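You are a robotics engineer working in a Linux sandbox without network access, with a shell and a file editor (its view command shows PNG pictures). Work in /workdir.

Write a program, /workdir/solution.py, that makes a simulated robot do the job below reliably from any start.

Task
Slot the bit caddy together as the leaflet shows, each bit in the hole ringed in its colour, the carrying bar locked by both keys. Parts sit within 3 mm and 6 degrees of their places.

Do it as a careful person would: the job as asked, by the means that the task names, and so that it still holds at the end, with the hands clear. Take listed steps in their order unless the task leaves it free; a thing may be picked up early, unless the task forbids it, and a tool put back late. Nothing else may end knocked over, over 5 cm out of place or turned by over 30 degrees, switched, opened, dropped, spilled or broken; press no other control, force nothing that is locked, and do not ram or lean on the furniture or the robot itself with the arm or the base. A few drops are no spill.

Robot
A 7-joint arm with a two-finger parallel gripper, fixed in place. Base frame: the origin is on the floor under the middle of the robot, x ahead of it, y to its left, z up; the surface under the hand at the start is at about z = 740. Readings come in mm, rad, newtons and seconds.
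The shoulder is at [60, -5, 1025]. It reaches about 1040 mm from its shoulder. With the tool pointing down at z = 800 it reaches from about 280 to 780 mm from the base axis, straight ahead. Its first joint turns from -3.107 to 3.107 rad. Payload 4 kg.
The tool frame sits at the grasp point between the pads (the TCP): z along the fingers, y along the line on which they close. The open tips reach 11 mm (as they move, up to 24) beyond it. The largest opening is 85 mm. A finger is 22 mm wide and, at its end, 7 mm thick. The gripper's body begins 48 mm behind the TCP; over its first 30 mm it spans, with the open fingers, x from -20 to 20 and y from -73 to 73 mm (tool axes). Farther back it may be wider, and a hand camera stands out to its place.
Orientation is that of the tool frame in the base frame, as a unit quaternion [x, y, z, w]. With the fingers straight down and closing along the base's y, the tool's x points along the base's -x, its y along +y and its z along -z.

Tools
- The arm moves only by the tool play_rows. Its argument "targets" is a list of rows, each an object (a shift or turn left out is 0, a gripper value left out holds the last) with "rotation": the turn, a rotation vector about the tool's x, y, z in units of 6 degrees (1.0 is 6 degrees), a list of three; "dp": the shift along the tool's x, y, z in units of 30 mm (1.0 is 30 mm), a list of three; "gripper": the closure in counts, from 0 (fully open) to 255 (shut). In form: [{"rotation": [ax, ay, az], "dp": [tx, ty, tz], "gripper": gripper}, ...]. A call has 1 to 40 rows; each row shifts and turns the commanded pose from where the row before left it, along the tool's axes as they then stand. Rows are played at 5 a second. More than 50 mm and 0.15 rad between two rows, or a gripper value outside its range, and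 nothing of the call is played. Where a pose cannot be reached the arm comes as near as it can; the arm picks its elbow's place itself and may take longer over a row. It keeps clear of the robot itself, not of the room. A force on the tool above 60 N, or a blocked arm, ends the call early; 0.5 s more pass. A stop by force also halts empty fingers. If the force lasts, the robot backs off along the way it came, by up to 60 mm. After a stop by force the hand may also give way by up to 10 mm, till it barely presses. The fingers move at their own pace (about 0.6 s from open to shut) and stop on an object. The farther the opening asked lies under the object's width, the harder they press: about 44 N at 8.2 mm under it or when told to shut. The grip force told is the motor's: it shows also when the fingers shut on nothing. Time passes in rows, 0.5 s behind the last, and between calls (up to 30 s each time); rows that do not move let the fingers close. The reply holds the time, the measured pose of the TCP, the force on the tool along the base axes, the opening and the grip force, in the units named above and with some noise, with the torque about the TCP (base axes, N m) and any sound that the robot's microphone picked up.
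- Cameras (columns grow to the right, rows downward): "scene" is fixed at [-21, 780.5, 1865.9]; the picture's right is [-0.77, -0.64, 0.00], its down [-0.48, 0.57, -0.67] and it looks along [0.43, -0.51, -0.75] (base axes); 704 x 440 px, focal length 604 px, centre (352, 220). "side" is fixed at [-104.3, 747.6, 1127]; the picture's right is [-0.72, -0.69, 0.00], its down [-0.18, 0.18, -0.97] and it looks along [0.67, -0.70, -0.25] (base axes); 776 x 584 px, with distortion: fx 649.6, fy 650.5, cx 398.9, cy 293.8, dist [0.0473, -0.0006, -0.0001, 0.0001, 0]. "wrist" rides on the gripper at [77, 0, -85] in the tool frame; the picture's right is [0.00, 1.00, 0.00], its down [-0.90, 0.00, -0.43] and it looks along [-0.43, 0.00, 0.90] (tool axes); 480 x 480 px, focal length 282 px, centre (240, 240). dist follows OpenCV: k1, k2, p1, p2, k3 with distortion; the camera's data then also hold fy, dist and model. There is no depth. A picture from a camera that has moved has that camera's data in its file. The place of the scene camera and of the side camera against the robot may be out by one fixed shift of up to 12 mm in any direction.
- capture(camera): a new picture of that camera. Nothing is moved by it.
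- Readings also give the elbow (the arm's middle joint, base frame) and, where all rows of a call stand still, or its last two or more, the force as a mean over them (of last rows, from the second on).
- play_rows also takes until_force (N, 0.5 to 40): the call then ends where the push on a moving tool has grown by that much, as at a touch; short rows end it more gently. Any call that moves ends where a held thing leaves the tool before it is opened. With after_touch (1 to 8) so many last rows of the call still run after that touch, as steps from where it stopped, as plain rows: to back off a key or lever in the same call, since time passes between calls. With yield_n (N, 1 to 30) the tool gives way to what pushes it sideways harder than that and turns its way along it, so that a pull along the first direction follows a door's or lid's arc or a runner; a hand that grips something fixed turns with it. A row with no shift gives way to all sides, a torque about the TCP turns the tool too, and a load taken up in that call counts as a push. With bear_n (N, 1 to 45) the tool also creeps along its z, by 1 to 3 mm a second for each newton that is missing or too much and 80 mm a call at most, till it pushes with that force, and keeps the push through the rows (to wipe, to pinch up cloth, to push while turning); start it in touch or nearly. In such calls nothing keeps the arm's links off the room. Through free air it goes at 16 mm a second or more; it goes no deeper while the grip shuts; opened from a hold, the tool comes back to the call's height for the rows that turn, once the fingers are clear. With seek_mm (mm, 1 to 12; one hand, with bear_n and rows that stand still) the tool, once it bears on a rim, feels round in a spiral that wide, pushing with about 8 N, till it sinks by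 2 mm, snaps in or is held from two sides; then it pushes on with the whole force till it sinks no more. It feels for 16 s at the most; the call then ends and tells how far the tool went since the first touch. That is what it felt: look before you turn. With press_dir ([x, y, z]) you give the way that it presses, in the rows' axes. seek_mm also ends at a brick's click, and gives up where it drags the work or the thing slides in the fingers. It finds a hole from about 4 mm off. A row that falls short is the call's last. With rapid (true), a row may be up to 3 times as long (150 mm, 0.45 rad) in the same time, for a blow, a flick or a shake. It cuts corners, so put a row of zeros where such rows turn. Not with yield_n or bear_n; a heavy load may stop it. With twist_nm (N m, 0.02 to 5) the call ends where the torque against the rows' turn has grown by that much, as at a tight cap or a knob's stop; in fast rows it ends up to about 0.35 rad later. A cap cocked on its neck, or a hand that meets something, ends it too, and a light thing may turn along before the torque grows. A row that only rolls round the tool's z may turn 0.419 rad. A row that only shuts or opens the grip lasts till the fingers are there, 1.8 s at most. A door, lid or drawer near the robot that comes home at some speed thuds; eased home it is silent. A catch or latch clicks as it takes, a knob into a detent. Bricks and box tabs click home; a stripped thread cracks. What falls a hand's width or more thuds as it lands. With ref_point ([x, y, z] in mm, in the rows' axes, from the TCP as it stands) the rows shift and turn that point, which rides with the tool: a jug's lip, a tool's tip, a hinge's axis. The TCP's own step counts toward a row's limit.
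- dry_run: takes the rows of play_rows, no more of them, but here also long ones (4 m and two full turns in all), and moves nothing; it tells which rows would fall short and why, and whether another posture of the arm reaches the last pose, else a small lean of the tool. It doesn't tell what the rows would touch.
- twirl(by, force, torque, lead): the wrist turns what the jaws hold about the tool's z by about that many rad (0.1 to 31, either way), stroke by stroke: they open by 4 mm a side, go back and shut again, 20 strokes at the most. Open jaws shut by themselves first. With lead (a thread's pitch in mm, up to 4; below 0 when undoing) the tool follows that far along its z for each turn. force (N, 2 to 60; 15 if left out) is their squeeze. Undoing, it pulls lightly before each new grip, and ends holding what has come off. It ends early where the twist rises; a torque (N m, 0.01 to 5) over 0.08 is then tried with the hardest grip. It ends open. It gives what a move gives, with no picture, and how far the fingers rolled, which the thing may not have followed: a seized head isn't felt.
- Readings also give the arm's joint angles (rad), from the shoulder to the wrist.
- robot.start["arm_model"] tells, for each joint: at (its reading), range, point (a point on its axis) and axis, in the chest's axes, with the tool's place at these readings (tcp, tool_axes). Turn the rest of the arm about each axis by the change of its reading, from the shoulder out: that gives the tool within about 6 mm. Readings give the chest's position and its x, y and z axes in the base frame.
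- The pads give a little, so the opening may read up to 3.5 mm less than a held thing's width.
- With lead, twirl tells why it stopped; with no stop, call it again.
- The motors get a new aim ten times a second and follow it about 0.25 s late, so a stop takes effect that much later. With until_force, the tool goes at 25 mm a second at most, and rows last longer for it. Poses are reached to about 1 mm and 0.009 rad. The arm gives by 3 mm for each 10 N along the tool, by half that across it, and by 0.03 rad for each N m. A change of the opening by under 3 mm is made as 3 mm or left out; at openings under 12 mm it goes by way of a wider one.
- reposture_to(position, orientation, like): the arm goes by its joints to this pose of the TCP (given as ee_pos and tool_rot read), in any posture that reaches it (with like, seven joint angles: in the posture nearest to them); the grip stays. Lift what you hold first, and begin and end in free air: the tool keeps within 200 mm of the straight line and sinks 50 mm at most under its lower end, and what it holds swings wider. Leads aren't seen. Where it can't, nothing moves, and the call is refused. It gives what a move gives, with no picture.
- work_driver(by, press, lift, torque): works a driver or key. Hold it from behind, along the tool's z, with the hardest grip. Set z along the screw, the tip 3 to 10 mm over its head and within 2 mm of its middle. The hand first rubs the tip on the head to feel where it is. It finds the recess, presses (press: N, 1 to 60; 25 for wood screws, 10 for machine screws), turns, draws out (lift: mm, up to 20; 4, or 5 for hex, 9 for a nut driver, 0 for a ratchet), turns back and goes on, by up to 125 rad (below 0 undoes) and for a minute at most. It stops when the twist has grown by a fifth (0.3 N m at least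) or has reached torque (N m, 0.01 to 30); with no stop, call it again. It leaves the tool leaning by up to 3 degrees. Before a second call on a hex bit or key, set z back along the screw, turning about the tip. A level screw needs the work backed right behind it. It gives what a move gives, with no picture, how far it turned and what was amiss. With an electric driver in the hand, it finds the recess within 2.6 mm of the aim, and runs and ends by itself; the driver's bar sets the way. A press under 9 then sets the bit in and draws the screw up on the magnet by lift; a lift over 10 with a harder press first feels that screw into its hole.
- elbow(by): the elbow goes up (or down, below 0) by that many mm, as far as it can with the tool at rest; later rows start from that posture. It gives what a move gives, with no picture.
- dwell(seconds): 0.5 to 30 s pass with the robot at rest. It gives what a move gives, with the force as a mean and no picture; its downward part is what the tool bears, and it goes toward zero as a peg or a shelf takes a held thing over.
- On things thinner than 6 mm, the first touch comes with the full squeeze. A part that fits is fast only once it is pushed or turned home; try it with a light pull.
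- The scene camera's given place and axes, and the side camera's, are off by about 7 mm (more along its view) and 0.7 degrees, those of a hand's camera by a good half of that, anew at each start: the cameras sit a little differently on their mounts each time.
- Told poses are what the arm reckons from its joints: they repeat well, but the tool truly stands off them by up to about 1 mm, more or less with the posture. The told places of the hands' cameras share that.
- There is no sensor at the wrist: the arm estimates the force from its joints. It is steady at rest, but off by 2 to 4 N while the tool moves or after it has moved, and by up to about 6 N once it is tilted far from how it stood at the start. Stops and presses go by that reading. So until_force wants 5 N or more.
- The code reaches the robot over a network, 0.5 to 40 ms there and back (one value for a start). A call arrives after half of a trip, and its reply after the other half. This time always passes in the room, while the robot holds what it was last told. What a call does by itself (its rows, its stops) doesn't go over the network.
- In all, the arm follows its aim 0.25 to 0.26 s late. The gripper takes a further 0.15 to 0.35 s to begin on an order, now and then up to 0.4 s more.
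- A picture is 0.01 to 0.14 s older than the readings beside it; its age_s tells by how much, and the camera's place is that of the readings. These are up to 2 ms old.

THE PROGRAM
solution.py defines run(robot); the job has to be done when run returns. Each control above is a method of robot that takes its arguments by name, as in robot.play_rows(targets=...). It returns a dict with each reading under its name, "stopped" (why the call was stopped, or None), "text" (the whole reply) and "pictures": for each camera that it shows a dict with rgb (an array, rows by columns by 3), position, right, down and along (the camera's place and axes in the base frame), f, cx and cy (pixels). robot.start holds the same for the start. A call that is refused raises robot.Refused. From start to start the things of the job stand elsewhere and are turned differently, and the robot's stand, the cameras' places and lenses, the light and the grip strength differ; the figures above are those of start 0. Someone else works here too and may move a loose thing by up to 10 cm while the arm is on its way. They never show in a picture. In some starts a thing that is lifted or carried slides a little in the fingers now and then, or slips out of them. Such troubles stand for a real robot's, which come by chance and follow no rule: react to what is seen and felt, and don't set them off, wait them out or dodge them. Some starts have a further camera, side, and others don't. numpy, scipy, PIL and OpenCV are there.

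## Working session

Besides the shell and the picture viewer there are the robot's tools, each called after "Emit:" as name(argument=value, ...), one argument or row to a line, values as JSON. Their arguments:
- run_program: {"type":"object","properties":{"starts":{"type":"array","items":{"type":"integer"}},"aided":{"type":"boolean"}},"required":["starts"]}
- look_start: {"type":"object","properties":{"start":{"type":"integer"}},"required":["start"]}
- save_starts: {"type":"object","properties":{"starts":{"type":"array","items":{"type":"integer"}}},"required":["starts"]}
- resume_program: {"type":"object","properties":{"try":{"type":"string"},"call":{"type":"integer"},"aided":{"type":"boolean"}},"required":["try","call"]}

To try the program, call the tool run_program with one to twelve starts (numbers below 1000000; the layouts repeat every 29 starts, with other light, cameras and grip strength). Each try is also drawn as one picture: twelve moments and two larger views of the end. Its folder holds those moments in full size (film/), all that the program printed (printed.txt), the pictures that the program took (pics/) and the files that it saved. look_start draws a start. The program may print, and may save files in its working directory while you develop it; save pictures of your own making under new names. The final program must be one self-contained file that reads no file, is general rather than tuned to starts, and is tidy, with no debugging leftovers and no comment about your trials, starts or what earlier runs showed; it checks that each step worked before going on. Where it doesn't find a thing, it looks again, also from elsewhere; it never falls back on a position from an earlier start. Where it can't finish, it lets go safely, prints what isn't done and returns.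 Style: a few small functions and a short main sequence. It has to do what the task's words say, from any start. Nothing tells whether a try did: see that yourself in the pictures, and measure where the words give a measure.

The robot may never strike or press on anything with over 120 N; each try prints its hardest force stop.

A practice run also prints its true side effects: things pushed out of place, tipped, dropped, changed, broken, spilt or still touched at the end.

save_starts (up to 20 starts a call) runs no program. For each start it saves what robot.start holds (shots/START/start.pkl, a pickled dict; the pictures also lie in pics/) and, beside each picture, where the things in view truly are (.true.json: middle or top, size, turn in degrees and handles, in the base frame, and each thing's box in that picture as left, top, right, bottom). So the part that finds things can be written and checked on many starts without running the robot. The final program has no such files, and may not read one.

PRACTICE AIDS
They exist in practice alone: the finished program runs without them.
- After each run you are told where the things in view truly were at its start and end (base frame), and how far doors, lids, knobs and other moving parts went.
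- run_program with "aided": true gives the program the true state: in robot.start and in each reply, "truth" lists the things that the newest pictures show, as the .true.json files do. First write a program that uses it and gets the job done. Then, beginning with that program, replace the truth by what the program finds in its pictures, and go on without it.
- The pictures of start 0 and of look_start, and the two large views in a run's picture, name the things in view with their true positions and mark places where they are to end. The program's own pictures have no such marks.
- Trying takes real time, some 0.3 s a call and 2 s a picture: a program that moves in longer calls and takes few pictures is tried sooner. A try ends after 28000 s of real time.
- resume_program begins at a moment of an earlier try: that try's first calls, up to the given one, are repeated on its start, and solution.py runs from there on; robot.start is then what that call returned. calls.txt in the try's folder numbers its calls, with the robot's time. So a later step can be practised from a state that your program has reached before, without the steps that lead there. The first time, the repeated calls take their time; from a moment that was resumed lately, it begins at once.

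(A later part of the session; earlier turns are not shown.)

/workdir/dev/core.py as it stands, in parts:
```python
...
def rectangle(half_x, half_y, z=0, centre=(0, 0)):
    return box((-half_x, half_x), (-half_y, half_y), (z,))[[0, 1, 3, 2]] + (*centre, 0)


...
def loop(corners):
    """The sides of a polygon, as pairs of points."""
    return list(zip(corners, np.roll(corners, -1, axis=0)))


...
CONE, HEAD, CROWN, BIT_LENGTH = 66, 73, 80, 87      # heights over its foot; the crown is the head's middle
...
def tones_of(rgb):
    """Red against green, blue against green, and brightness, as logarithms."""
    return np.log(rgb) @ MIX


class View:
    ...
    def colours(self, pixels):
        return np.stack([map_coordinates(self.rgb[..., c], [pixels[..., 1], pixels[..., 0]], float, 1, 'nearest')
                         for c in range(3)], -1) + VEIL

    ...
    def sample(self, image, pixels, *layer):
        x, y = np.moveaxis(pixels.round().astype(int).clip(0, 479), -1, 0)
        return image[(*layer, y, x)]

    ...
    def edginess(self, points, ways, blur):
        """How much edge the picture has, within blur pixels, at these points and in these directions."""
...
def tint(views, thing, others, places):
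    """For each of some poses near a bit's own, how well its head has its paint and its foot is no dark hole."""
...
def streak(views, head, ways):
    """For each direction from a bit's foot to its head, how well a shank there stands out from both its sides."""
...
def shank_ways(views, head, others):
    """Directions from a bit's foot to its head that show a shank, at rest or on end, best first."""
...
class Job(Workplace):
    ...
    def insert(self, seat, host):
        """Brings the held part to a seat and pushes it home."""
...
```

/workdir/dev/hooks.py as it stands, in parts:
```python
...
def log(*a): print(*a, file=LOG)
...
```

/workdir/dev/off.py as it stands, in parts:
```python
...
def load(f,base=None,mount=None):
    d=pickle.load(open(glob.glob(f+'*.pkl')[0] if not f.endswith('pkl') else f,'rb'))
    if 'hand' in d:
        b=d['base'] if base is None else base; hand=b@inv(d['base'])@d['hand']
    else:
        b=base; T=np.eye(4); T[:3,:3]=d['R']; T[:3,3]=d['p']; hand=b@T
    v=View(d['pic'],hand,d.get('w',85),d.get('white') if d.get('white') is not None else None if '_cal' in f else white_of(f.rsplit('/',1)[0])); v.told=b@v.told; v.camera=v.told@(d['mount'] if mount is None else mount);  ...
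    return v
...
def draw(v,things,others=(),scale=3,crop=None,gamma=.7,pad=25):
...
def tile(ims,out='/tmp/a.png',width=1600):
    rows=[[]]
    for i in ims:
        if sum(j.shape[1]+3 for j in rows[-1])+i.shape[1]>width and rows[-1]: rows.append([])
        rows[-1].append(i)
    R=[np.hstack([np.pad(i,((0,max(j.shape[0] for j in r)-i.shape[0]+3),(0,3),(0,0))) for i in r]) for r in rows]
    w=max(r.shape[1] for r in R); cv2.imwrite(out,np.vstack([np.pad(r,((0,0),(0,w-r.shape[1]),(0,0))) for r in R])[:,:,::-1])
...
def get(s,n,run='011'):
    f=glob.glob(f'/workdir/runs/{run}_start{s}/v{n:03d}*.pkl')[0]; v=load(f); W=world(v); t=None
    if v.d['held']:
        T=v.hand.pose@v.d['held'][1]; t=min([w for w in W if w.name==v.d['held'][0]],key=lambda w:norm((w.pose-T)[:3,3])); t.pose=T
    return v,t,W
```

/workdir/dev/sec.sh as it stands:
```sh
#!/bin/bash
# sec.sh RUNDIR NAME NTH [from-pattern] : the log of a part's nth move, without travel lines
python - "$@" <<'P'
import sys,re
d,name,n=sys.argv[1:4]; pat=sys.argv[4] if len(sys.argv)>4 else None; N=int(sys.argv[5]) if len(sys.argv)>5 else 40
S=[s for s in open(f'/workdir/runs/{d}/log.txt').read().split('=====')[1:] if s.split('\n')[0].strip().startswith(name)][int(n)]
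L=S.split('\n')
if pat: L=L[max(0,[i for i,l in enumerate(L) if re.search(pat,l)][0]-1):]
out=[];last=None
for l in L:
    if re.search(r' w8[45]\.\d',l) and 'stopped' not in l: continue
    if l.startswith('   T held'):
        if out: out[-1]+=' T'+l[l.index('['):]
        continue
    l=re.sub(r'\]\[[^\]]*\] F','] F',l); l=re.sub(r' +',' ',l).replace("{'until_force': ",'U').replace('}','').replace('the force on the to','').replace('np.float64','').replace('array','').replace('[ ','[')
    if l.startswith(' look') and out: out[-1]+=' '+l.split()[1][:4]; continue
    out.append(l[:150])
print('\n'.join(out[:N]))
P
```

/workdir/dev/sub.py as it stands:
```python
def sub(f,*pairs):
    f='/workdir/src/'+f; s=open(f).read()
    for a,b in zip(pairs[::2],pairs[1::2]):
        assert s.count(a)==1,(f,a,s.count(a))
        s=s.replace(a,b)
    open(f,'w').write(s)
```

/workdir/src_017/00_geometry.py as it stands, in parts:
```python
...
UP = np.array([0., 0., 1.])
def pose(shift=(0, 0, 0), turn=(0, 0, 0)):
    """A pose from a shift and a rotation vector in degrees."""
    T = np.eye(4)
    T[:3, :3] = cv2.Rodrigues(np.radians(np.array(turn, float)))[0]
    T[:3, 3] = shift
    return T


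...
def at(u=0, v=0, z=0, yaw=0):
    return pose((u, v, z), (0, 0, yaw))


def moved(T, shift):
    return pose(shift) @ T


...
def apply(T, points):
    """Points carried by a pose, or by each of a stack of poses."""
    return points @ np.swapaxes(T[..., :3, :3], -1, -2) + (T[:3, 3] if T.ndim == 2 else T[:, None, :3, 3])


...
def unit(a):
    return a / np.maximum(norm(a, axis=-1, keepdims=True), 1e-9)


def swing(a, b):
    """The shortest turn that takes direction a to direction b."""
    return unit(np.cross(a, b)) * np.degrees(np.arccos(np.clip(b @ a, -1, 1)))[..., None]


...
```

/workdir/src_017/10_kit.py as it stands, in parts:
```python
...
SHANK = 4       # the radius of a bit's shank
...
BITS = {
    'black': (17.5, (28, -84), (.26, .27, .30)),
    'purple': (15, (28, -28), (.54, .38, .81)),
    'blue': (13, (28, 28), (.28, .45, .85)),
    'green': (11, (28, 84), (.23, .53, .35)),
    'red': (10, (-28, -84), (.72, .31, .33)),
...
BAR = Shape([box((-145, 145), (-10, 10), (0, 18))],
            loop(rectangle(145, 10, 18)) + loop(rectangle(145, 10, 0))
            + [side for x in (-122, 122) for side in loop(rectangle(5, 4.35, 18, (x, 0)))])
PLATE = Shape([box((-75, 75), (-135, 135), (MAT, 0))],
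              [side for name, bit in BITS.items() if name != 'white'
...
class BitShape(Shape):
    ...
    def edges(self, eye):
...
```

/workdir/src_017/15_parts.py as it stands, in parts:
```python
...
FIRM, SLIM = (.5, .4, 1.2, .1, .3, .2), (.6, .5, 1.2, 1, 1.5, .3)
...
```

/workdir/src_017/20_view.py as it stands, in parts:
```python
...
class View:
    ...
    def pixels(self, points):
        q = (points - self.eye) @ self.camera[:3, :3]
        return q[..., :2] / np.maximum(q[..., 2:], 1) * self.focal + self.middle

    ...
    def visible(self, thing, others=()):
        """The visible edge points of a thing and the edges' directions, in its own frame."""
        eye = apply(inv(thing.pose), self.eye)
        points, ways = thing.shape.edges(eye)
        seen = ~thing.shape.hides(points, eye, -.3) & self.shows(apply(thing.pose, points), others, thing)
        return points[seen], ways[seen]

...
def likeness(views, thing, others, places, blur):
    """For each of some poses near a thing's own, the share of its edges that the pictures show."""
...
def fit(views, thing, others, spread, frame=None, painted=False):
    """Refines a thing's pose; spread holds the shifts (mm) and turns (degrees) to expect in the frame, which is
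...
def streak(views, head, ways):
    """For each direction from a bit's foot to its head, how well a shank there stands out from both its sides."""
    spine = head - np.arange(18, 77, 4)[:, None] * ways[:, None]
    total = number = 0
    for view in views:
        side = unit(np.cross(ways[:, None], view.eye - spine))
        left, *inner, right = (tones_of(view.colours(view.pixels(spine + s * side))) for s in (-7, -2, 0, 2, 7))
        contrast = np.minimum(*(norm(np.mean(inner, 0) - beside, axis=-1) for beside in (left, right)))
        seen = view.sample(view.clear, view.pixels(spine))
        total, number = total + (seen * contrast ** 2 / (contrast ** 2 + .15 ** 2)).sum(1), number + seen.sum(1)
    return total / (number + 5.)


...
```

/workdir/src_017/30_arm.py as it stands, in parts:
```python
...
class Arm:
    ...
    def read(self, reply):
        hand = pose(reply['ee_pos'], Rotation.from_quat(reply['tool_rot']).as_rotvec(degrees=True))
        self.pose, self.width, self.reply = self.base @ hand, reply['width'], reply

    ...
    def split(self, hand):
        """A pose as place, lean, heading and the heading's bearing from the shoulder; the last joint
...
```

View /tmp/a.png

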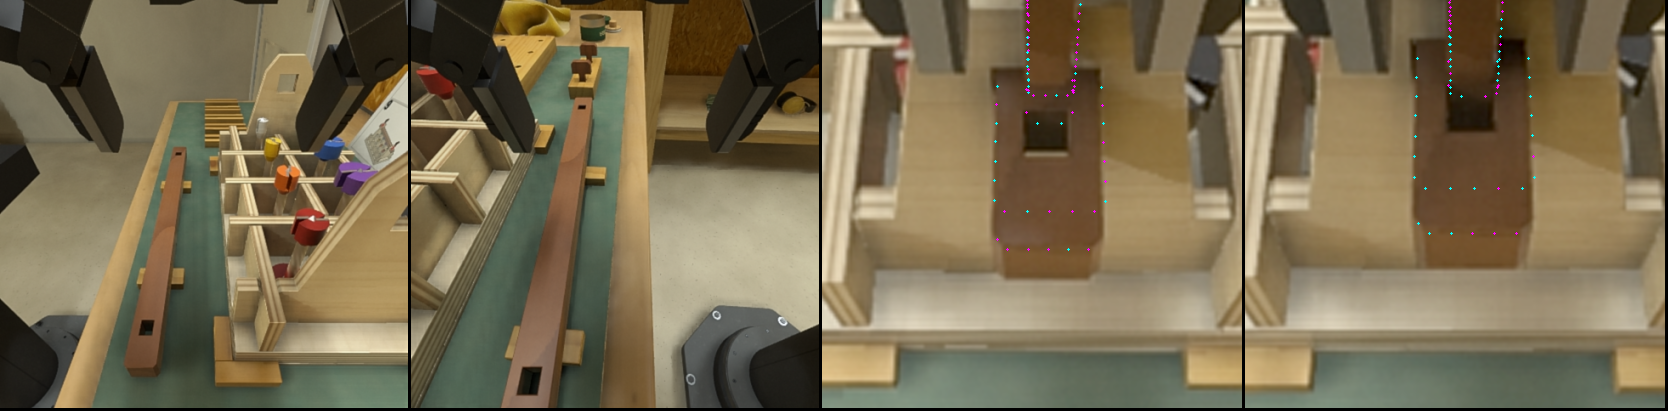

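```bash
cd /workdir/dev; cat > lift.py <<'E'
from off import *
import re
def cases(run):
    for d in sorted(glob.glob(f'/workdir/runs/{run}_start*')):
        L=open(d+'/log.txt').read().split('\n'); s=int(d.split('start')[1])
        for i,l in enumerate(L):
            if l.startswith('  in hand') and 'False' in l:
                k=max(j for j in range(i-6,i) if L[j].startswith('  look')); n=int(re.search(r'v(\d+)',L[k]).group(1))
                yield s,n,('hover' if any(x.startswith('  host') for x in L[k:i]) else 'lift')
def true_drop(v,t):
    C=[apply(v.d['base'],np.array(x['centre'],float)) for x in v.d['truth'] or [] if t.name.split()[-1] in x['name']]
    h=t.shape.corners[:,2].max()/2; c=apply(t.pose,h*UP)
    C=[x for x in C if norm(x-c)<45]
    return (c-min(C,key=lambda x:norm(x-c)))[2] if C else 0
if __name__=='__main__':
  out=[]
  for s,n,kind in list(cases('017'))[int(sys.argv[1])::2]:
    v,t,W=get(s,n,'017')
    if t.name=='bar' or (kind=='hover' and t.name in BITS and abs(v.hand.pose[2,2])<.76): continue
    hand=v.hand.pose; start=t.pose; play=SLIM if t.name in BITS or t.name=='key' else FIRM; td=true_drop(v,t)
    frame = at(*apply(hand, 15 * UP), np.degrees(np.arctan2(-hand[0, 1], hand[1, 1]))); R=[]
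    deep=apply(start,t.shape.corners)[:,2].max()-apply(hand,v.hand.shape.corners)[:,2].min()
    for drop in range(0,33 if kind=='lift' else 13,4):
        if drop>deep+1: break
        t.pose=moved(start,-drop*UP); sp=fit([v],t,W,play,frame); R.append((drop,sp,likeness([v],t,W,t.pose[None],1.2)[0],len(v.visible(t,W)[0]),(start-t.pose)[2,3]))
    out.append((s,n,kind,t.name,td,np.array(R)))
  pickle.dump(out,open(f'/tmp/lift{sys.argv[1]}.pk','wb'))
E
(OMP_NUM_THREADS=1 timeout 560 python lift.py 0 & OMP_NUM_THREADS=1 timeout 560 python lift.py 1; wait); cat > _v.py <<'E'
import pickle,numpy as np
np.set_printoptions(suppress=True,linewidth=200,precision=2)
O=sum((pickle.load(open(f'/tmp/lift{i}.pk','rb')) for i in (0,1)),[]); print(len(O))
for s,n,kind,name,td,R in sorted(O,key=lambda o:(o[2],o[3])):
    b=1+R[1:,1].argmax(); 
    if td>3.5 or (R[b,1]*.95>R[0,1] and R[b,4]>4) or R[0,1]<.7: print(s,n,kind,name,'true',round(td),'s0',R[0,1:4],'best',R[b,1:])
E
python _v.py
```

```text
301
316 36 hover blue true -1 s0 [ 0.67  0.84 76.  ] best [ 0.88  0.75 75.    7.25]
303 28 hover blue true -1 s0 [ 0.65  0.67 74.  ] best [ 0.7   0.63 78.    5.55]
314 59 hover gable true 19 s0 [  0.5    0.23 158.  ] best [  0.57   0.27 139.    10.48]
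314 55 hover gable true 31 s0 [  0.48   0.22 157.  ] best [  0.54   0.22 156.     3.23]
305 63 hover side rail true 6 s0 [  0.81   0.61 126.  ] best [  0.86   0.64 135.     7.98]
316 90 hover side rail true 5 s0 [  0.78   0.54 143.  ] best [  0.8    0.55 147.     7.4 ]
305 56 hover tenoned rail true 11 s0 [  0.73   0.41 121.  ] best [  0.9    0.6  135.    12.19]
316 75 hover tenoned rail true 5 s0 [  0.66   0.49 128.  ] best [  0.76   0.57 139.     7.99]
305 97 lift black true 9 s0 [ 0.75  0.58 85.  ] best [ 0.91  0.69 77.    9.58]
304 47 lift gable true -1 s0 [  0.69   0.54 182.  ] best [  0.78   0.49 160.    11.65]
314 54 lift gable true 33 s0 [  0.61   0.35 157.  ] best [  0.74   0.51 144.    32.38]
306 248 lift side rail true 0 s0 [  0.77   0.57 133.  ] best [  0.84   0.54 325.    25.87]
316 81 lift side rail true 13 s0 [  0.56   0.44 133.  ] best [  0.9    0.65 146.    13.35]
306 234 lift tenoned rail true -1 s0 [  0.85   0.61 129.  ] best [  0.91   0.53 276.    32.79]
```

```bash
cd /workdir; dev/sec.sh 017_start305 key 2 "TROUBLE" 22 | cut -c1-140;  dev/sec.sh 017_start305 key 3 "key" 4 | cut -c1-140; echo; grep "spot blue" runs/017_start306/log.txt | head -3 | sed 's/np.float64//;s/array//g' | cut -c1-140; dev/sec.sh 017_start306 blue 0 "plan" 18 | cut -c1-160
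```

```text
 1566.0 n5 [0.3 -139.1 168. ] e[0.2 -0.3 0.3] F[-2. 1. -3.] w26.0 
TROUBLE the key does not go in
 1570.1 n18 [-105. -334.7 71.7] e[-0. 0.5 -1.2] F[-3. 2. -1.] w26.0 q[-0.6 1. 0.4 1.1 -0.5 1.5 -0.5] 
 1572.0 n7 [-104.9 -335. 57.4] e[0.1 0.2 -0.5] F[-2. 2. 0.] w26.0 U15  v272
 host 0.89 [-0.38 -0.04 -0.11]
 in hand 0.96 [0.48 0.26 -0.16 -0.21 0.24 0. ] False
 1573.2 n2 [-104.8 -335.1 56.5] e[0.2 0.7 -0.8] F[-3. 1. 0.] w26.0 
 1576.9 n16 [-105.3 -335.2 28.2] e[-0.3 0.6 0.2] F[-2. 3. 0.] w26.0 U12 
 pecks 1
 1578.2 n4 [-105.2 -335.5 23.4] e[-0.2 0.3 4.4] F[-3. 3. 7.] w26.0 U12 
 left 0.5
 1579.9 n2 [-105.2 -335.3 23.6] e[-0.2 0.5 4.6] F[-2. 2. -0.] w38.0 
 1581.4 n5 [-105.2 -349.8 61.8] e[-0.7 0.2 0.1] F[-2. 2. -2.] w38.0  v273
 sits 0.89 [0.7 -0.8 -0.26 0. -0.12 0.01]

 key
TROUBLE there is no room to take the key
 1583.0 n2 [-105.2 -349.9 61.9] e[-0.7 0.1 0.2] F[-2. 2. -2.] w46.0 
 1584.5 n5 [-104.5 -364. 104.9] e[-0.4 0.2 0.5] F[-2. 3. -4.] w46.0 

  spot blue 0.67 (([ 183.73, -216.61,  -25.07]), ([-0.98, -0.01,  0.19]), (-0.31))
  spot blue 0.29 (([ 155.13, -209.43,   58.65]), ([ 0.44, -0.18, -0.88]), (-2.29))
  spot blue 0.42 (([ 239.6 , -285.31,  -34.77]), ([-0.56,  0.81,  0.17]), (-2.02))
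 blue
 plan 7.2 w 26 [-17.42 0. 84.67] [0.97 0. -0.26] src [104. -217. 8. 1. -4. -180. -17.] dst [65. -199. 60. -75. 0. -90. -16.] 24 v018 v019 v020
 respot 0.7382826186548965
 measured blue 0.84 0.83 [184.14 -216.47 -26.03] [-0.98 -0.01 0.19]
 plan 7.4 w 26 [-17.42 0. 84.67] [0.97 0. -0.26] src [104. -218. 7. 2. -4. -180. -17.] dst [65. -199. 60. -75. 0. -90. -16.] 24
 126.7 n2 [99.1 -258.5 82.1] e[0.5 -0.1 0. ] F[-0. 0. 2.] w34.0 
 128.4 n6 [101.5 -219.5 52. ] e[0.1 0.2 -0.2] F[-0. -0. 1.] w34.0 
 T NEW blue boring bit [217. -248. -27.] -115.0 83 v021
 measured blue 0.7 0.4 [184.13 -216.49 -26.12] [-0.98 -0.01 0.19]
 131.7 n11 [103.7 -217.8 7.4] e[-0.7 -0. 0.1] F[-1. -1. 2.] w34.0 U8 
 133.1 n2 [103.7 -217.8 7.4] e[-0.7 -0. 0.1] F[-1. -1. 2.] w0.0 
TROUBLE the fingers missed the blue
 134.2 n2 [104. -217.7 7.5] e[-0.4 0.1 0.2] F[-1. 0. 1.] w7.9 
 135.5 n4 [100.9 -219.6 52.7] e[-0.5 0.1 0.5] F[-0. -1. -0.] w7.9 
 137.0 n4 [101.3 -219. 161.2] e[-0.1 0.7 0.4] F[0. 0. -1.] w7.9  v022 v023 v024 v025
 spot blue 0.29 (([155.13, -209.43, 58.65]), ([0.44, -0.18, -0.88]), (-2.29)) v026 v027 v028 v029 v030 v031 v032 v033 v034 v035 v036 v037
 spot blue 0.42 (([239.6 , -285.31, -34.77]), ([-0.56, 0.81, 0.17]), (-2.02)) v038 v039 v040 v041
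 spot blue 0.43 (([240.44, -284.51, -36.35]), ([-0.56, 0.81, 0.17]), (-1.88)) v042 v043 v044 v045 v046 v047 v048 v049 v050 v051 v052 v053
```

```bash
cd /workdir; dev/sec.sh 017_start306 blue 1 "plan" 5 | cut -c1-170; dev/sec.sh 017_start306 blue 4 "plan" 7 | cut -c1-170; cd dev; cat > _v.py <<'E'
from off import *
import re
L=open('/workdir/runs/017_start306/log.txt').read().split('=====')
ns=[int(x) for x in re.findall(r'look v(\d+)',L[2])[:3]]
ims=[]
for n in [21,38,39]+ns:
    v,t,W=get(306,n,'017'); b=[w for w in W if w.name=='blue'][0]
    if n>21: b.pose=pose((240,-285,-35),swing(UP,unit(np.array([-.56,.81,.17]))))
    c=v.pixels(b.middle).clip(70,410).astype(int)
    ims.append(draw(v,[b],W,scale=2,crop=(c[0]-70,c[1]-70,c[0]+70,c[1]+70)))
tile(ims,width=1750)
E
python _v.py
```

```text
 blue
 plan 24.4 w 8 [22.67 0. 24.01] [-0.97 0. -0.26] src [228. -269. -8. -2. -10. -55. -18.] dst [-64. -365. 5. 7. -4. 60. -37.] 0 v058 v059
 T NEW blue boring bit [199. -269. -27.] 96.0 83 v060
 respot 0.3997680553836878
 measured blue 0.45 0.17 [238.63 -285.68 -33.71] [-0.55 0.82 0.14]
 blue
 plan 34.5 w 8 [-18.37 0. 25.29] [0.71 0. 0.71] src [150. -265. 29. 34. -35. -133. -19.] dst [-105. -380. 1. -52. 0. -90. -41.] 0 v200 v201 v202
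 respot 0.5171404439375066
 measured blue 0.82 0.65 [235.33 -292.84 -31.88] [-0.84 0.53 0.12]
 plan 16.6 w 8 [20.26 0. 57.43] [-0.97 0. -0.26] src [187. -267. -6. 6. -14. -35. -19.] dst [-81. -374. 7. 7. -4. 60. -39.] 0
 1148.7 n2 [128. -343.2 93.6] e[-0. -0.2 0.3] F[1. 0. 1.] w16.0 
 1153.4 n21 [176. -271.7 38.2] e[0.1 0.1 0.4] F[0. -2. 0.] w16.0 q[-0.1 1.2 1. 1. -1.2 1.3 0.3]  v203
```

View /tmp/a.png

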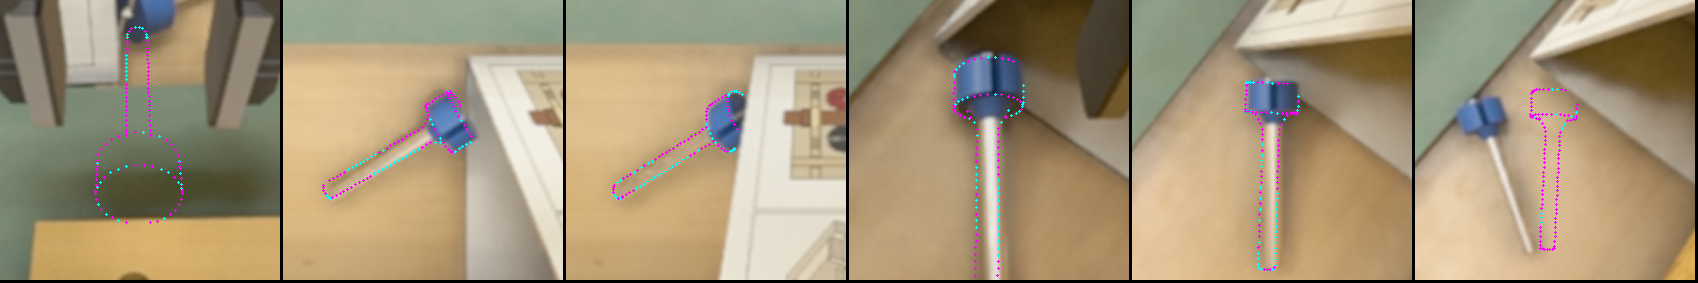

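```bash
cd /workdir; for i in 2 3; do dev/sec.sh 017_start306 blue $i "plan" 6 | cut -c1-150 | grep -v "^ [0-9]"; done; grep -n "T NEW blue" runs/017_start306/log.txt | cut -c1-80; grep -B5 -A1 "T NEW blue boring bit \[ 199" runs/017_start306/log.txt | cut -c1-170 | sed 's/  */ /g'; grep "spot blue" runs/017_start306/log.txt | sed 's/np.float64//;s/array//g;s/  */ /g' | cut -c1-100 | sed -n '7,12p;21,24p'
```

```text
 blue
 plan 22.9 w 8 [16.6 0. 41.06] [-0.71 0. 0.71] src [152. -239. 13. -33. -36. -44. -17.] dst [-104. -407. 1. 26. -45. -150. -43.] 0 v097 v098 v099
 respot 0.3188195119357592
 measured blue 0.31 0.26 [148.92 -172.25 -15.28] [0.23 -0.97 -0.08]
TROUBLE the blue is not where it was v100 v101 v102 v103
 spot blue 0.44 (([159.35, -248.01, 55.44]), ([0.09, -0.04, -1. ]), (-5.26)) v104 v105 v106 v107 v108 v109 v110 v111 v112 v113 v114 v115
 blue
 plan 36.7 w 8 [-18.37 0. 25.29] [0.71 0. 0.71] src [158. -269. 26. 45. -15. -101. -19.] dst [-105. -380. 1. -52. 0. -90. -41.] 0
 respot 0.4449288918289281
 measured blue 0.45 0.47 [153.79 -251.9 49.87] [0.18 0. -0.98]
TROUBLE the blue is not where it was v164 v165 v166 v167
82:   T NEW blue boring bit [ 217. -248.  -27.] -115.0 83
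176:   T NEW blue boring bit [ 199. -269.  -27.] 96.0 83
644:   T NEW blue boring bit [ -77. -363.  -15.] -49.0 83
646:   T NEW blue boring bit [ -65. -369.  -15.] 161.0 83
697:   T NEW blue boring bit [  66. -340.   19.] -52.0 0
 318.4 n16 [ 181.9 -289.2 61.4] e[-0.2 -0.1 0.2][ 0.1 -0.1 -0.1] F[ 0. -0. 1.] w84.8 q[-0.1 1.1 0.9 0.9 -0.9 1.3 -0.2] 
 look v058_blue
 320.8 n9 [ 163.5 -214.2 156.5] e[ 0.1 -0.6 -0.4][-0. 0.1 -0.1] F[-0. -1. 0.] w84.8 q[ 0.1 1. 1. 1. -0.8 1.4 -0.3] 
 look v059_blue
 323.7 n10 [ 222.1 -239. 188.3] e[ 0.2 -1. -0.9][-0. 0.1 -0.1] F[-1. -1. 1.] w84.8 q[-0.2 1.1 0.9 0.3 -0.8 1.6 -0.6] 
 T NEW blue boring bit [ 199. -269. -27.] 96.0 83
 look v060_blue
 spot blue 0.43 (([ 160.22, -247.81, 57.13]), ([ 0.08, -0.04, -1. ]), (-5.13))
 spot blue 0.44 (([ 163.43, -246.79, 52.77]), ([ 0.06, -0.05, -1. ]), (-3.13))
 spot blue 0.45 (([ 160.57, -251.62, 52. ]), ([ 0.08, 0.01, -1. ]), (3.1))
 spot blue 0.37 (([ 155.18, -173.47, -12.32]), ([ 0.14, -0.98, -0.14]), (-2.43))
 spot blue 0.44 (([ 160.83, -249.37, 55.15]), ([ 0.07, -0.02, -1. ]), (-3.7))
 spot blue 0.44 (([ 159.35, -248.01, 55.44]), ([ 0.09, -0.04, -1. ]), (-5.26))
 spot blue 0.44 (([ 160.81, -252.46, 55.64]), ([ 0.07, 0.02, -1. ]), (0.18))
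 spot blue 0.67 (([ -49.42, -329.18, -23.27]), ([-0.37, -0.92, 0.15]), (1.96))
```

```bash
cd /workdir/dev; cat > _v.py <<'E'
from off import *
import core
for ns in (range(61,65),range(100,104),range(104,116),range(97,100),range(161,164)):
    V=[get(306,n,'017') for n in ns]; W=V[0][2]; views=[v[0] for v in V]; b=[w for w in W if w.name=='blue'][0]; O=[w for w in W if w is not b]
    T=pose((235.3,-292.8,-31.9),swing(UP,unit(np.array([-.84,.53,.12])))); b.pose=T
    sp=fit(views,b,O,(2,2,2,2.5,2.5,0),painted=True); lk=likeness(views,b,O,b.pose[None],1.2)[0]; head=apply(b.pose,CROWN*UP); st=streak(views,head,b.pose[:3,2][None])[0]
    print(ns,'true',np.round([sp,lk,st,tint(views,b,O,b.pose[None])[0],(sp*lk*st)**(1/3)],2),head.round(),[ (w.round(2),streak(views,head,w[None]).round(2)) for w in shank_ways(views,head,O)])
    b.pose=pose((160.2,-247.8,56),swing(UP,unit(np.array([.08,-.04,-1])))); sp=fit(views,b,O,(2,2,2,2.5,2.5,0),painted=True); lk=likeness(views,b,O,b.pose[None],1.2)[0]; head=apply(b.pose,CROWN*UP); st=streak(views,head,b.pose[:3,2][None])[0]
    print('   wrong',np.round([sp,lk,st,(sp*lk*st)**(1/3)],2),head.round())
E
OMP_NUM_THREADS=1 python _v.py | sed 's/array//g;s/  */ /g'
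```

```text
range(61, 65) true [0.59 0.49 0.21 1. 0.39] [ 168. -250. -23.] [(([ 0.09, 0.03, -1. ]), ([0.58])), (([ 0.17, -0.98, -0.08]), ([0.56])), (([ 0.17, 0.98, -0.01]), ([0.53]))]
 wrong [0.45 0.38 0.58 0.46] [ 167. -250. -25.]
range(100, 104) true [0.64 0.5 0.19 1. 0.39] [ 168. -250. -24.] [(([ 0.09, 0.03, -1. ]), ([0.58])), (([ 0.13, -0.99, 0.08]), ([0.52])), (([ 0.17, 0.98, -0.01]), ([0.51]))]
 wrong [0.47 0.39 0.59 0.48] [ 167. -250. -25.]
range(104, 116) true [0.72 0.54 0.37 1. 0.52] [ 168. -250. -22.] [(([ 0.13, -0.99, 0.08]), ([0.54])), (([-0.03, 0.03, -1. ]), ([0.49])), (([-0.87, 0.47, 0.18]), ([0.44]))]
 wrong [0.45 0.46 0.46 0.46] [ 168. -251. -27.]
range(97, 100) true [0.73 0.45 0.22 1. 0.41] [ 169. -251. -23.] [(([ 0.13, -0.99, 0.08]), ([0.48])), (([ 0.21, -0.97, -0.16]), ([0.42])), (([ 0.24, 0.97, -0.05]), ([0.4]))]
 wrong [0.32 0.29 0.33 0.31] [ 168. -250. -23.]
range(161, 164) true [0.79 0.7 0.44 1. 0.62] [ 167. -250. -21.] [(([ 0.33, 0.86, -0.39]), ([0.75])), (([-0.78, -0.4 , -0.48]), ([0.68])), (([ 0.2 , -0.98, -0.06]), ([0.66]))]
 wrong [0.39 0.35 0.65 0.45] [ 168. -250. -28.]
```

```bash
cd /workdir/dev; cat test_stock.py | head -30; cat > _v.py <<'E'
from off import *
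import core
def streak2(views, head, ways, mode):
    spine = head - np.arange(18, 77, 4)[:, None] * ways[:, None]
    total = number = 0
    for view in views:
        side = unit(np.cross(ways[:, None], view.eye - spine))
        left, *inner, right = (tones_of(view.colours(view.pixels(spine + s * side))) for s in (-7, -2, 0, 2, 7))
        mid=np.mean(inner,0)
        contrast = np.minimum(*(norm(mid - beside, axis=-1) for beside in (left, right)))
        c=contrast ** 2 / (contrast ** 2 + .15 ** 2)
        e=np.sqrt(np.prod([view.edginess(spine+s*side,ways[:,None]+0*spine,1.2) for s in (-4,4)],0))
        b=(mid[...,2]-np.minimum(left[...,2],right[...,2])).clip(0,.1)*10
        seen = view.sample(view.clear, view.pixels(spine))
        total, number = total + (seen * [c,e,c*b,np.sqrt(c*e),c*e][mode]).sum(1), number + seen.sum(1)
    return total / (number + 5.)
tw=unit(np.array([-.84,.53,.12]))
for ns in (range(61,65),range(100,104),range(104,116),range(97,100),range(161,164)):
    V=[get(306,n,'017') for n in ns]; W=V[0][2]; views=[v[0] for v in V]; b=[w for w in W if w.name=='blue'][0]; O=[w for w in W if w is not b]
    head=np.array([168,-250,-22.]); out=[]
    for m in range(5):
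        core.streak=lambda v,h,w: streak2(v,h,w,m)
        ws=core.shank_ways(views,head,O); out.append(' '.join(f"{'*' if w@tw>.98 else ''}{core.streak(views,head,w[None])[0]:.2f}" for w in ws)+f' ({core.streak(views,head,tw[None])[0]:.2f})')
    print(' | '.join(out))
E
OMP_NUM_THREADS=1 python _v.py
```

```text
from off import *
import core, truth
core.vec=vec; core.STATE={}
L=[]
core.log=lambda *a: L.append(' '.join(map(str,a)))
NOM=[at(-55,370,MAT),at(-55,425,MAT),at(133,0,MAT,90),at(70,310,MAT,90),at(130,310,MAT,90),at(-55,209,MAT),at(-55,262,MAT),at(-55,315,MAT)]+[None]*8+[at(-133,0,-14,90),at(-105,-250,MAT),at(-105,-320,MAT)]
def job_of(run,s):
    D=f'/workdir/runs/{run}_start{s}/'
    V=[load(f) for f in sorted(glob.glob(D+'v*_survey.pkl'))][:12]
    c=load(sorted(glob.glob(D+'v*_cal.pkl'))[-4],V[0].d['base'],V[0].d['mount'])
    j=Job.__new__(Job); j.parts=kit_parts(); j.bits,(j.bar,*j.keys)=j.parts[8:16],j.parts[16:]
    j.bench,j.plate=Thing('bench',BENCH,at()),Thing('plate',PLATE,at()); j.block,j.holder=Thing('block',BLOCK),Thing('key holder',KEY_HOLDER)
    j.white=tones_of(np.median(c.colours(c.pixels(box((-110, -100, 100, 110), range(-100, 101, 10), (MAT,)))),axis=0)/BACKDROPS['mat']); j.held=None
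    j.survey=lambda l:V; j.find=lambda t:None
    return j,V
if __name__=='__main__':
  for s in map(int,sys.argv[2:]):
    j,V=job_of(sys.argv[1],s); t=time.time(); L.clear(); S={}
    sp=j.spot
    def spot(th,v,*a):
        r=sp(th,v,*a); S[id(th)]=float(L[-1].split('(')[0].split('False')[0].split()[-1]); return r
    j.spot=spot
    j.take_stock(); B=truth.bits(s); out=[]
    for p in j.parts:
        if p in j.bits: e=99 if p.lost else norm(apply(p.pose,43.5*UP)-B[p.name][0]) if p.name in B else -1
        else: e=99 if p.lost else min(norm((p.pose-T)[:3,3]) for q,T in zip(j.parts,NOM) if q.name==p.name)
        out.append(f"{p.name[:3]}{'' if p.lost or p.stands else '*'} {S[id(p)]:.2f}/{e:.0f}"+('!!' if e>4 else ''))
    print(s,f'{time.time()-t:.0f}s blk {S[id(j.block)]}/{norm(j.block.pose[:2,3]-(30,-310)):.0f}',' '.join(out),flush=True)
0.56 0.55 0.54 (0.18) | *0.31 0.29 0.26 (0.29) | 0.44 0.39 0.33 (0.14) | 0.36 0.30 *0.28 (0.22) | 0.23 0.18 0.15 (0.06)
0.56 0.52 0.52 (0.17) | *0.32 0.25 0.24 (0.30) | 0.40 0.37 0.33 (0.13) | 0.33 0.30 *0.28 (0.21) | 0.20 0.16 0.14 (0.06)
0.54 0.49 *0.44 (0.35) | *0.37 0.21 0.14 (0.32) | 0.36 *0.36 0.31 (0.32) | *0.33 0.24 0.20 (0.29) | *0.17 0.13 0.10 (0.15)
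0.49 0.42 0.41 (0.21) | 0.25 *0.21 0.16 (0.19) | 0.31 0.26 0.24 (0.15) | 0.32 *0.24 0.21 (0.18) | 0.22 0.13 *0.09 (0.06)
0.77 0.67 0.66 (0.38) | *0.65 0.32 0.29 (0.68) | 0.55 0.55 0.55 (0.36) | *0.51 0.38 0.36 (0.50) | *0.30 0.24 0.22 (0.29)
```

```bash
cd /workdir; cat > /tmp/e3.py <<'E'
import sys,re; sys.path.insert(0,'/workdir/dev')
from sub import sub
sub('20_view.py',
'''    """For each direction from a bit's foot to its head, how well a shank there stands out from both its sides."""
''','''    """For each direction from a bit's foot to its head, how well a shank there shows both its edges."""
''',
'''        side = unit(np.cross(ways[:, None], view.eye - spine))
        left, *inner, right = (tones_of(view.colours(view.pixels(spine + s * side))) for s in (-7, -2, 0, 2, 7))
        contrast = np.minimum(*(norm(np.mean(inner, 0) - beside, axis=-1) for beside in (left, right)))
        seen = view.sample(view.clear, view.pixels(spine))
        total, number = total + (seen * contrast ** 2 / (contrast ** 2 + .15 ** 2)).sum(1), number + seen.sum(1)
''','''        side = SHANK * unit(np.cross(ways[:, None], view.eye - spine))
        left, right = (view.edginess(edge, ways[:, None], 1.2) for edge in (spine - side, spine + side))
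        total, number = total + np.sqrt(left * right).sum(1), number + view.sample(view.clear, view.pixels(spine)).sum(1)
''')
sub('10_kit.py',
'''            loop(rectangle(145, 10, 18)) + loop(rectangle(145, 10, 0))
            + [side for x in (-122, 122) for side in loop(rectangle(5, 4.35, 18, (x, 0)))])
''','''            [side for z in (0, 18) for side in loop(rectangle(145, 10, z))[1::2] + 3 * loop(rectangle(145, 8, z))[::2]]
            + 3 * [side for x in (-122, 122) for side in loop(rectangle(5, 4.35, 18, (x, 0)))])
''')
E
python /tmp/e3.py; cp dev/core.py /tmp/core_old.py; ./build.sh t3; cd dev; python -c "
from core import *
print(loop(rectangle(145,10,0))[1::2], len(BAR.lines[0]))"
(OMP_NUM_THREADS=1 timeout 570 python test_stock.py 017 303 304 305 306 313 314 315 316 317 318 > /tmp/s1.txt & OMP_NUM_THREADS=1 timeout 570 python test_stock.py 016 290 291 292 294 295 296 298 299 301 302 > /tmp/s2.txt; wait); cat /tmp/s1.txt /tmp/s2.txt | sed -E 's/(gab|ten|sid|div) [0-9.]+\/[0-3] //g; s/blk [^ ]* //; s/[a-z]{3} (1\.|0\.[89])[0-9]+\/[0-3] //g'
```

```text
1519 solution.py
[(array([-145.,   10.,    0.]), array([145.,  10.,   0.])), (array([145., -10.,   0.]), array([-145.,  -10.,    0.]))] 384
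303 75s bla* 0.58/2 blu* 0.57/1 gre 0.55/99!! key 0.77/1 key 0.75/2
304 80s bla* 0.71/2 blu* 0.71/2 gre* 0.63/2 key 0.82/2
305 79s pur 0.55/99!! blu* 0.69/1 gre* 0.69/1 key 0.74/1
306 81s bla 0.54/99!! blu* 0.63/2 gre 0.49/99!! key 0.76/1 key 0.67/1
313 99s pur* 0.69/2 blu* 0.73/1 gre* 0.58/4 key 0.70/2 key 0.69/1
314 95s pur* 0.57/2 blu* 0.73/2 gre* 0.65/2 key 0.75/1 key 0.65/2
290 70s blu* 0.69/1 gre* 0.70/2 key 0.71/2 key 0.69/1
291 83s gab 0.58/99!! bla* 0.61/2 pur* 0.59/2 blu* 0.58/2 gre* 0.65/3 key 0.71/2 key 0.61/2
292 79s bla 0.41/99!! pur* 0.59/1 gre* 0.68/1 key 0.79/1 key 0.78/1
294 74s blu* 0.62/2 gre* 0.70/2 key 0.77/2
295 98s bla* 0.69/2 blu* 0.63/2 gre* 0.72/4 key 0.76/3 key 0.71/2
296 78s gre* 0.60/4 key 0.79/1 key 0.77/1
```

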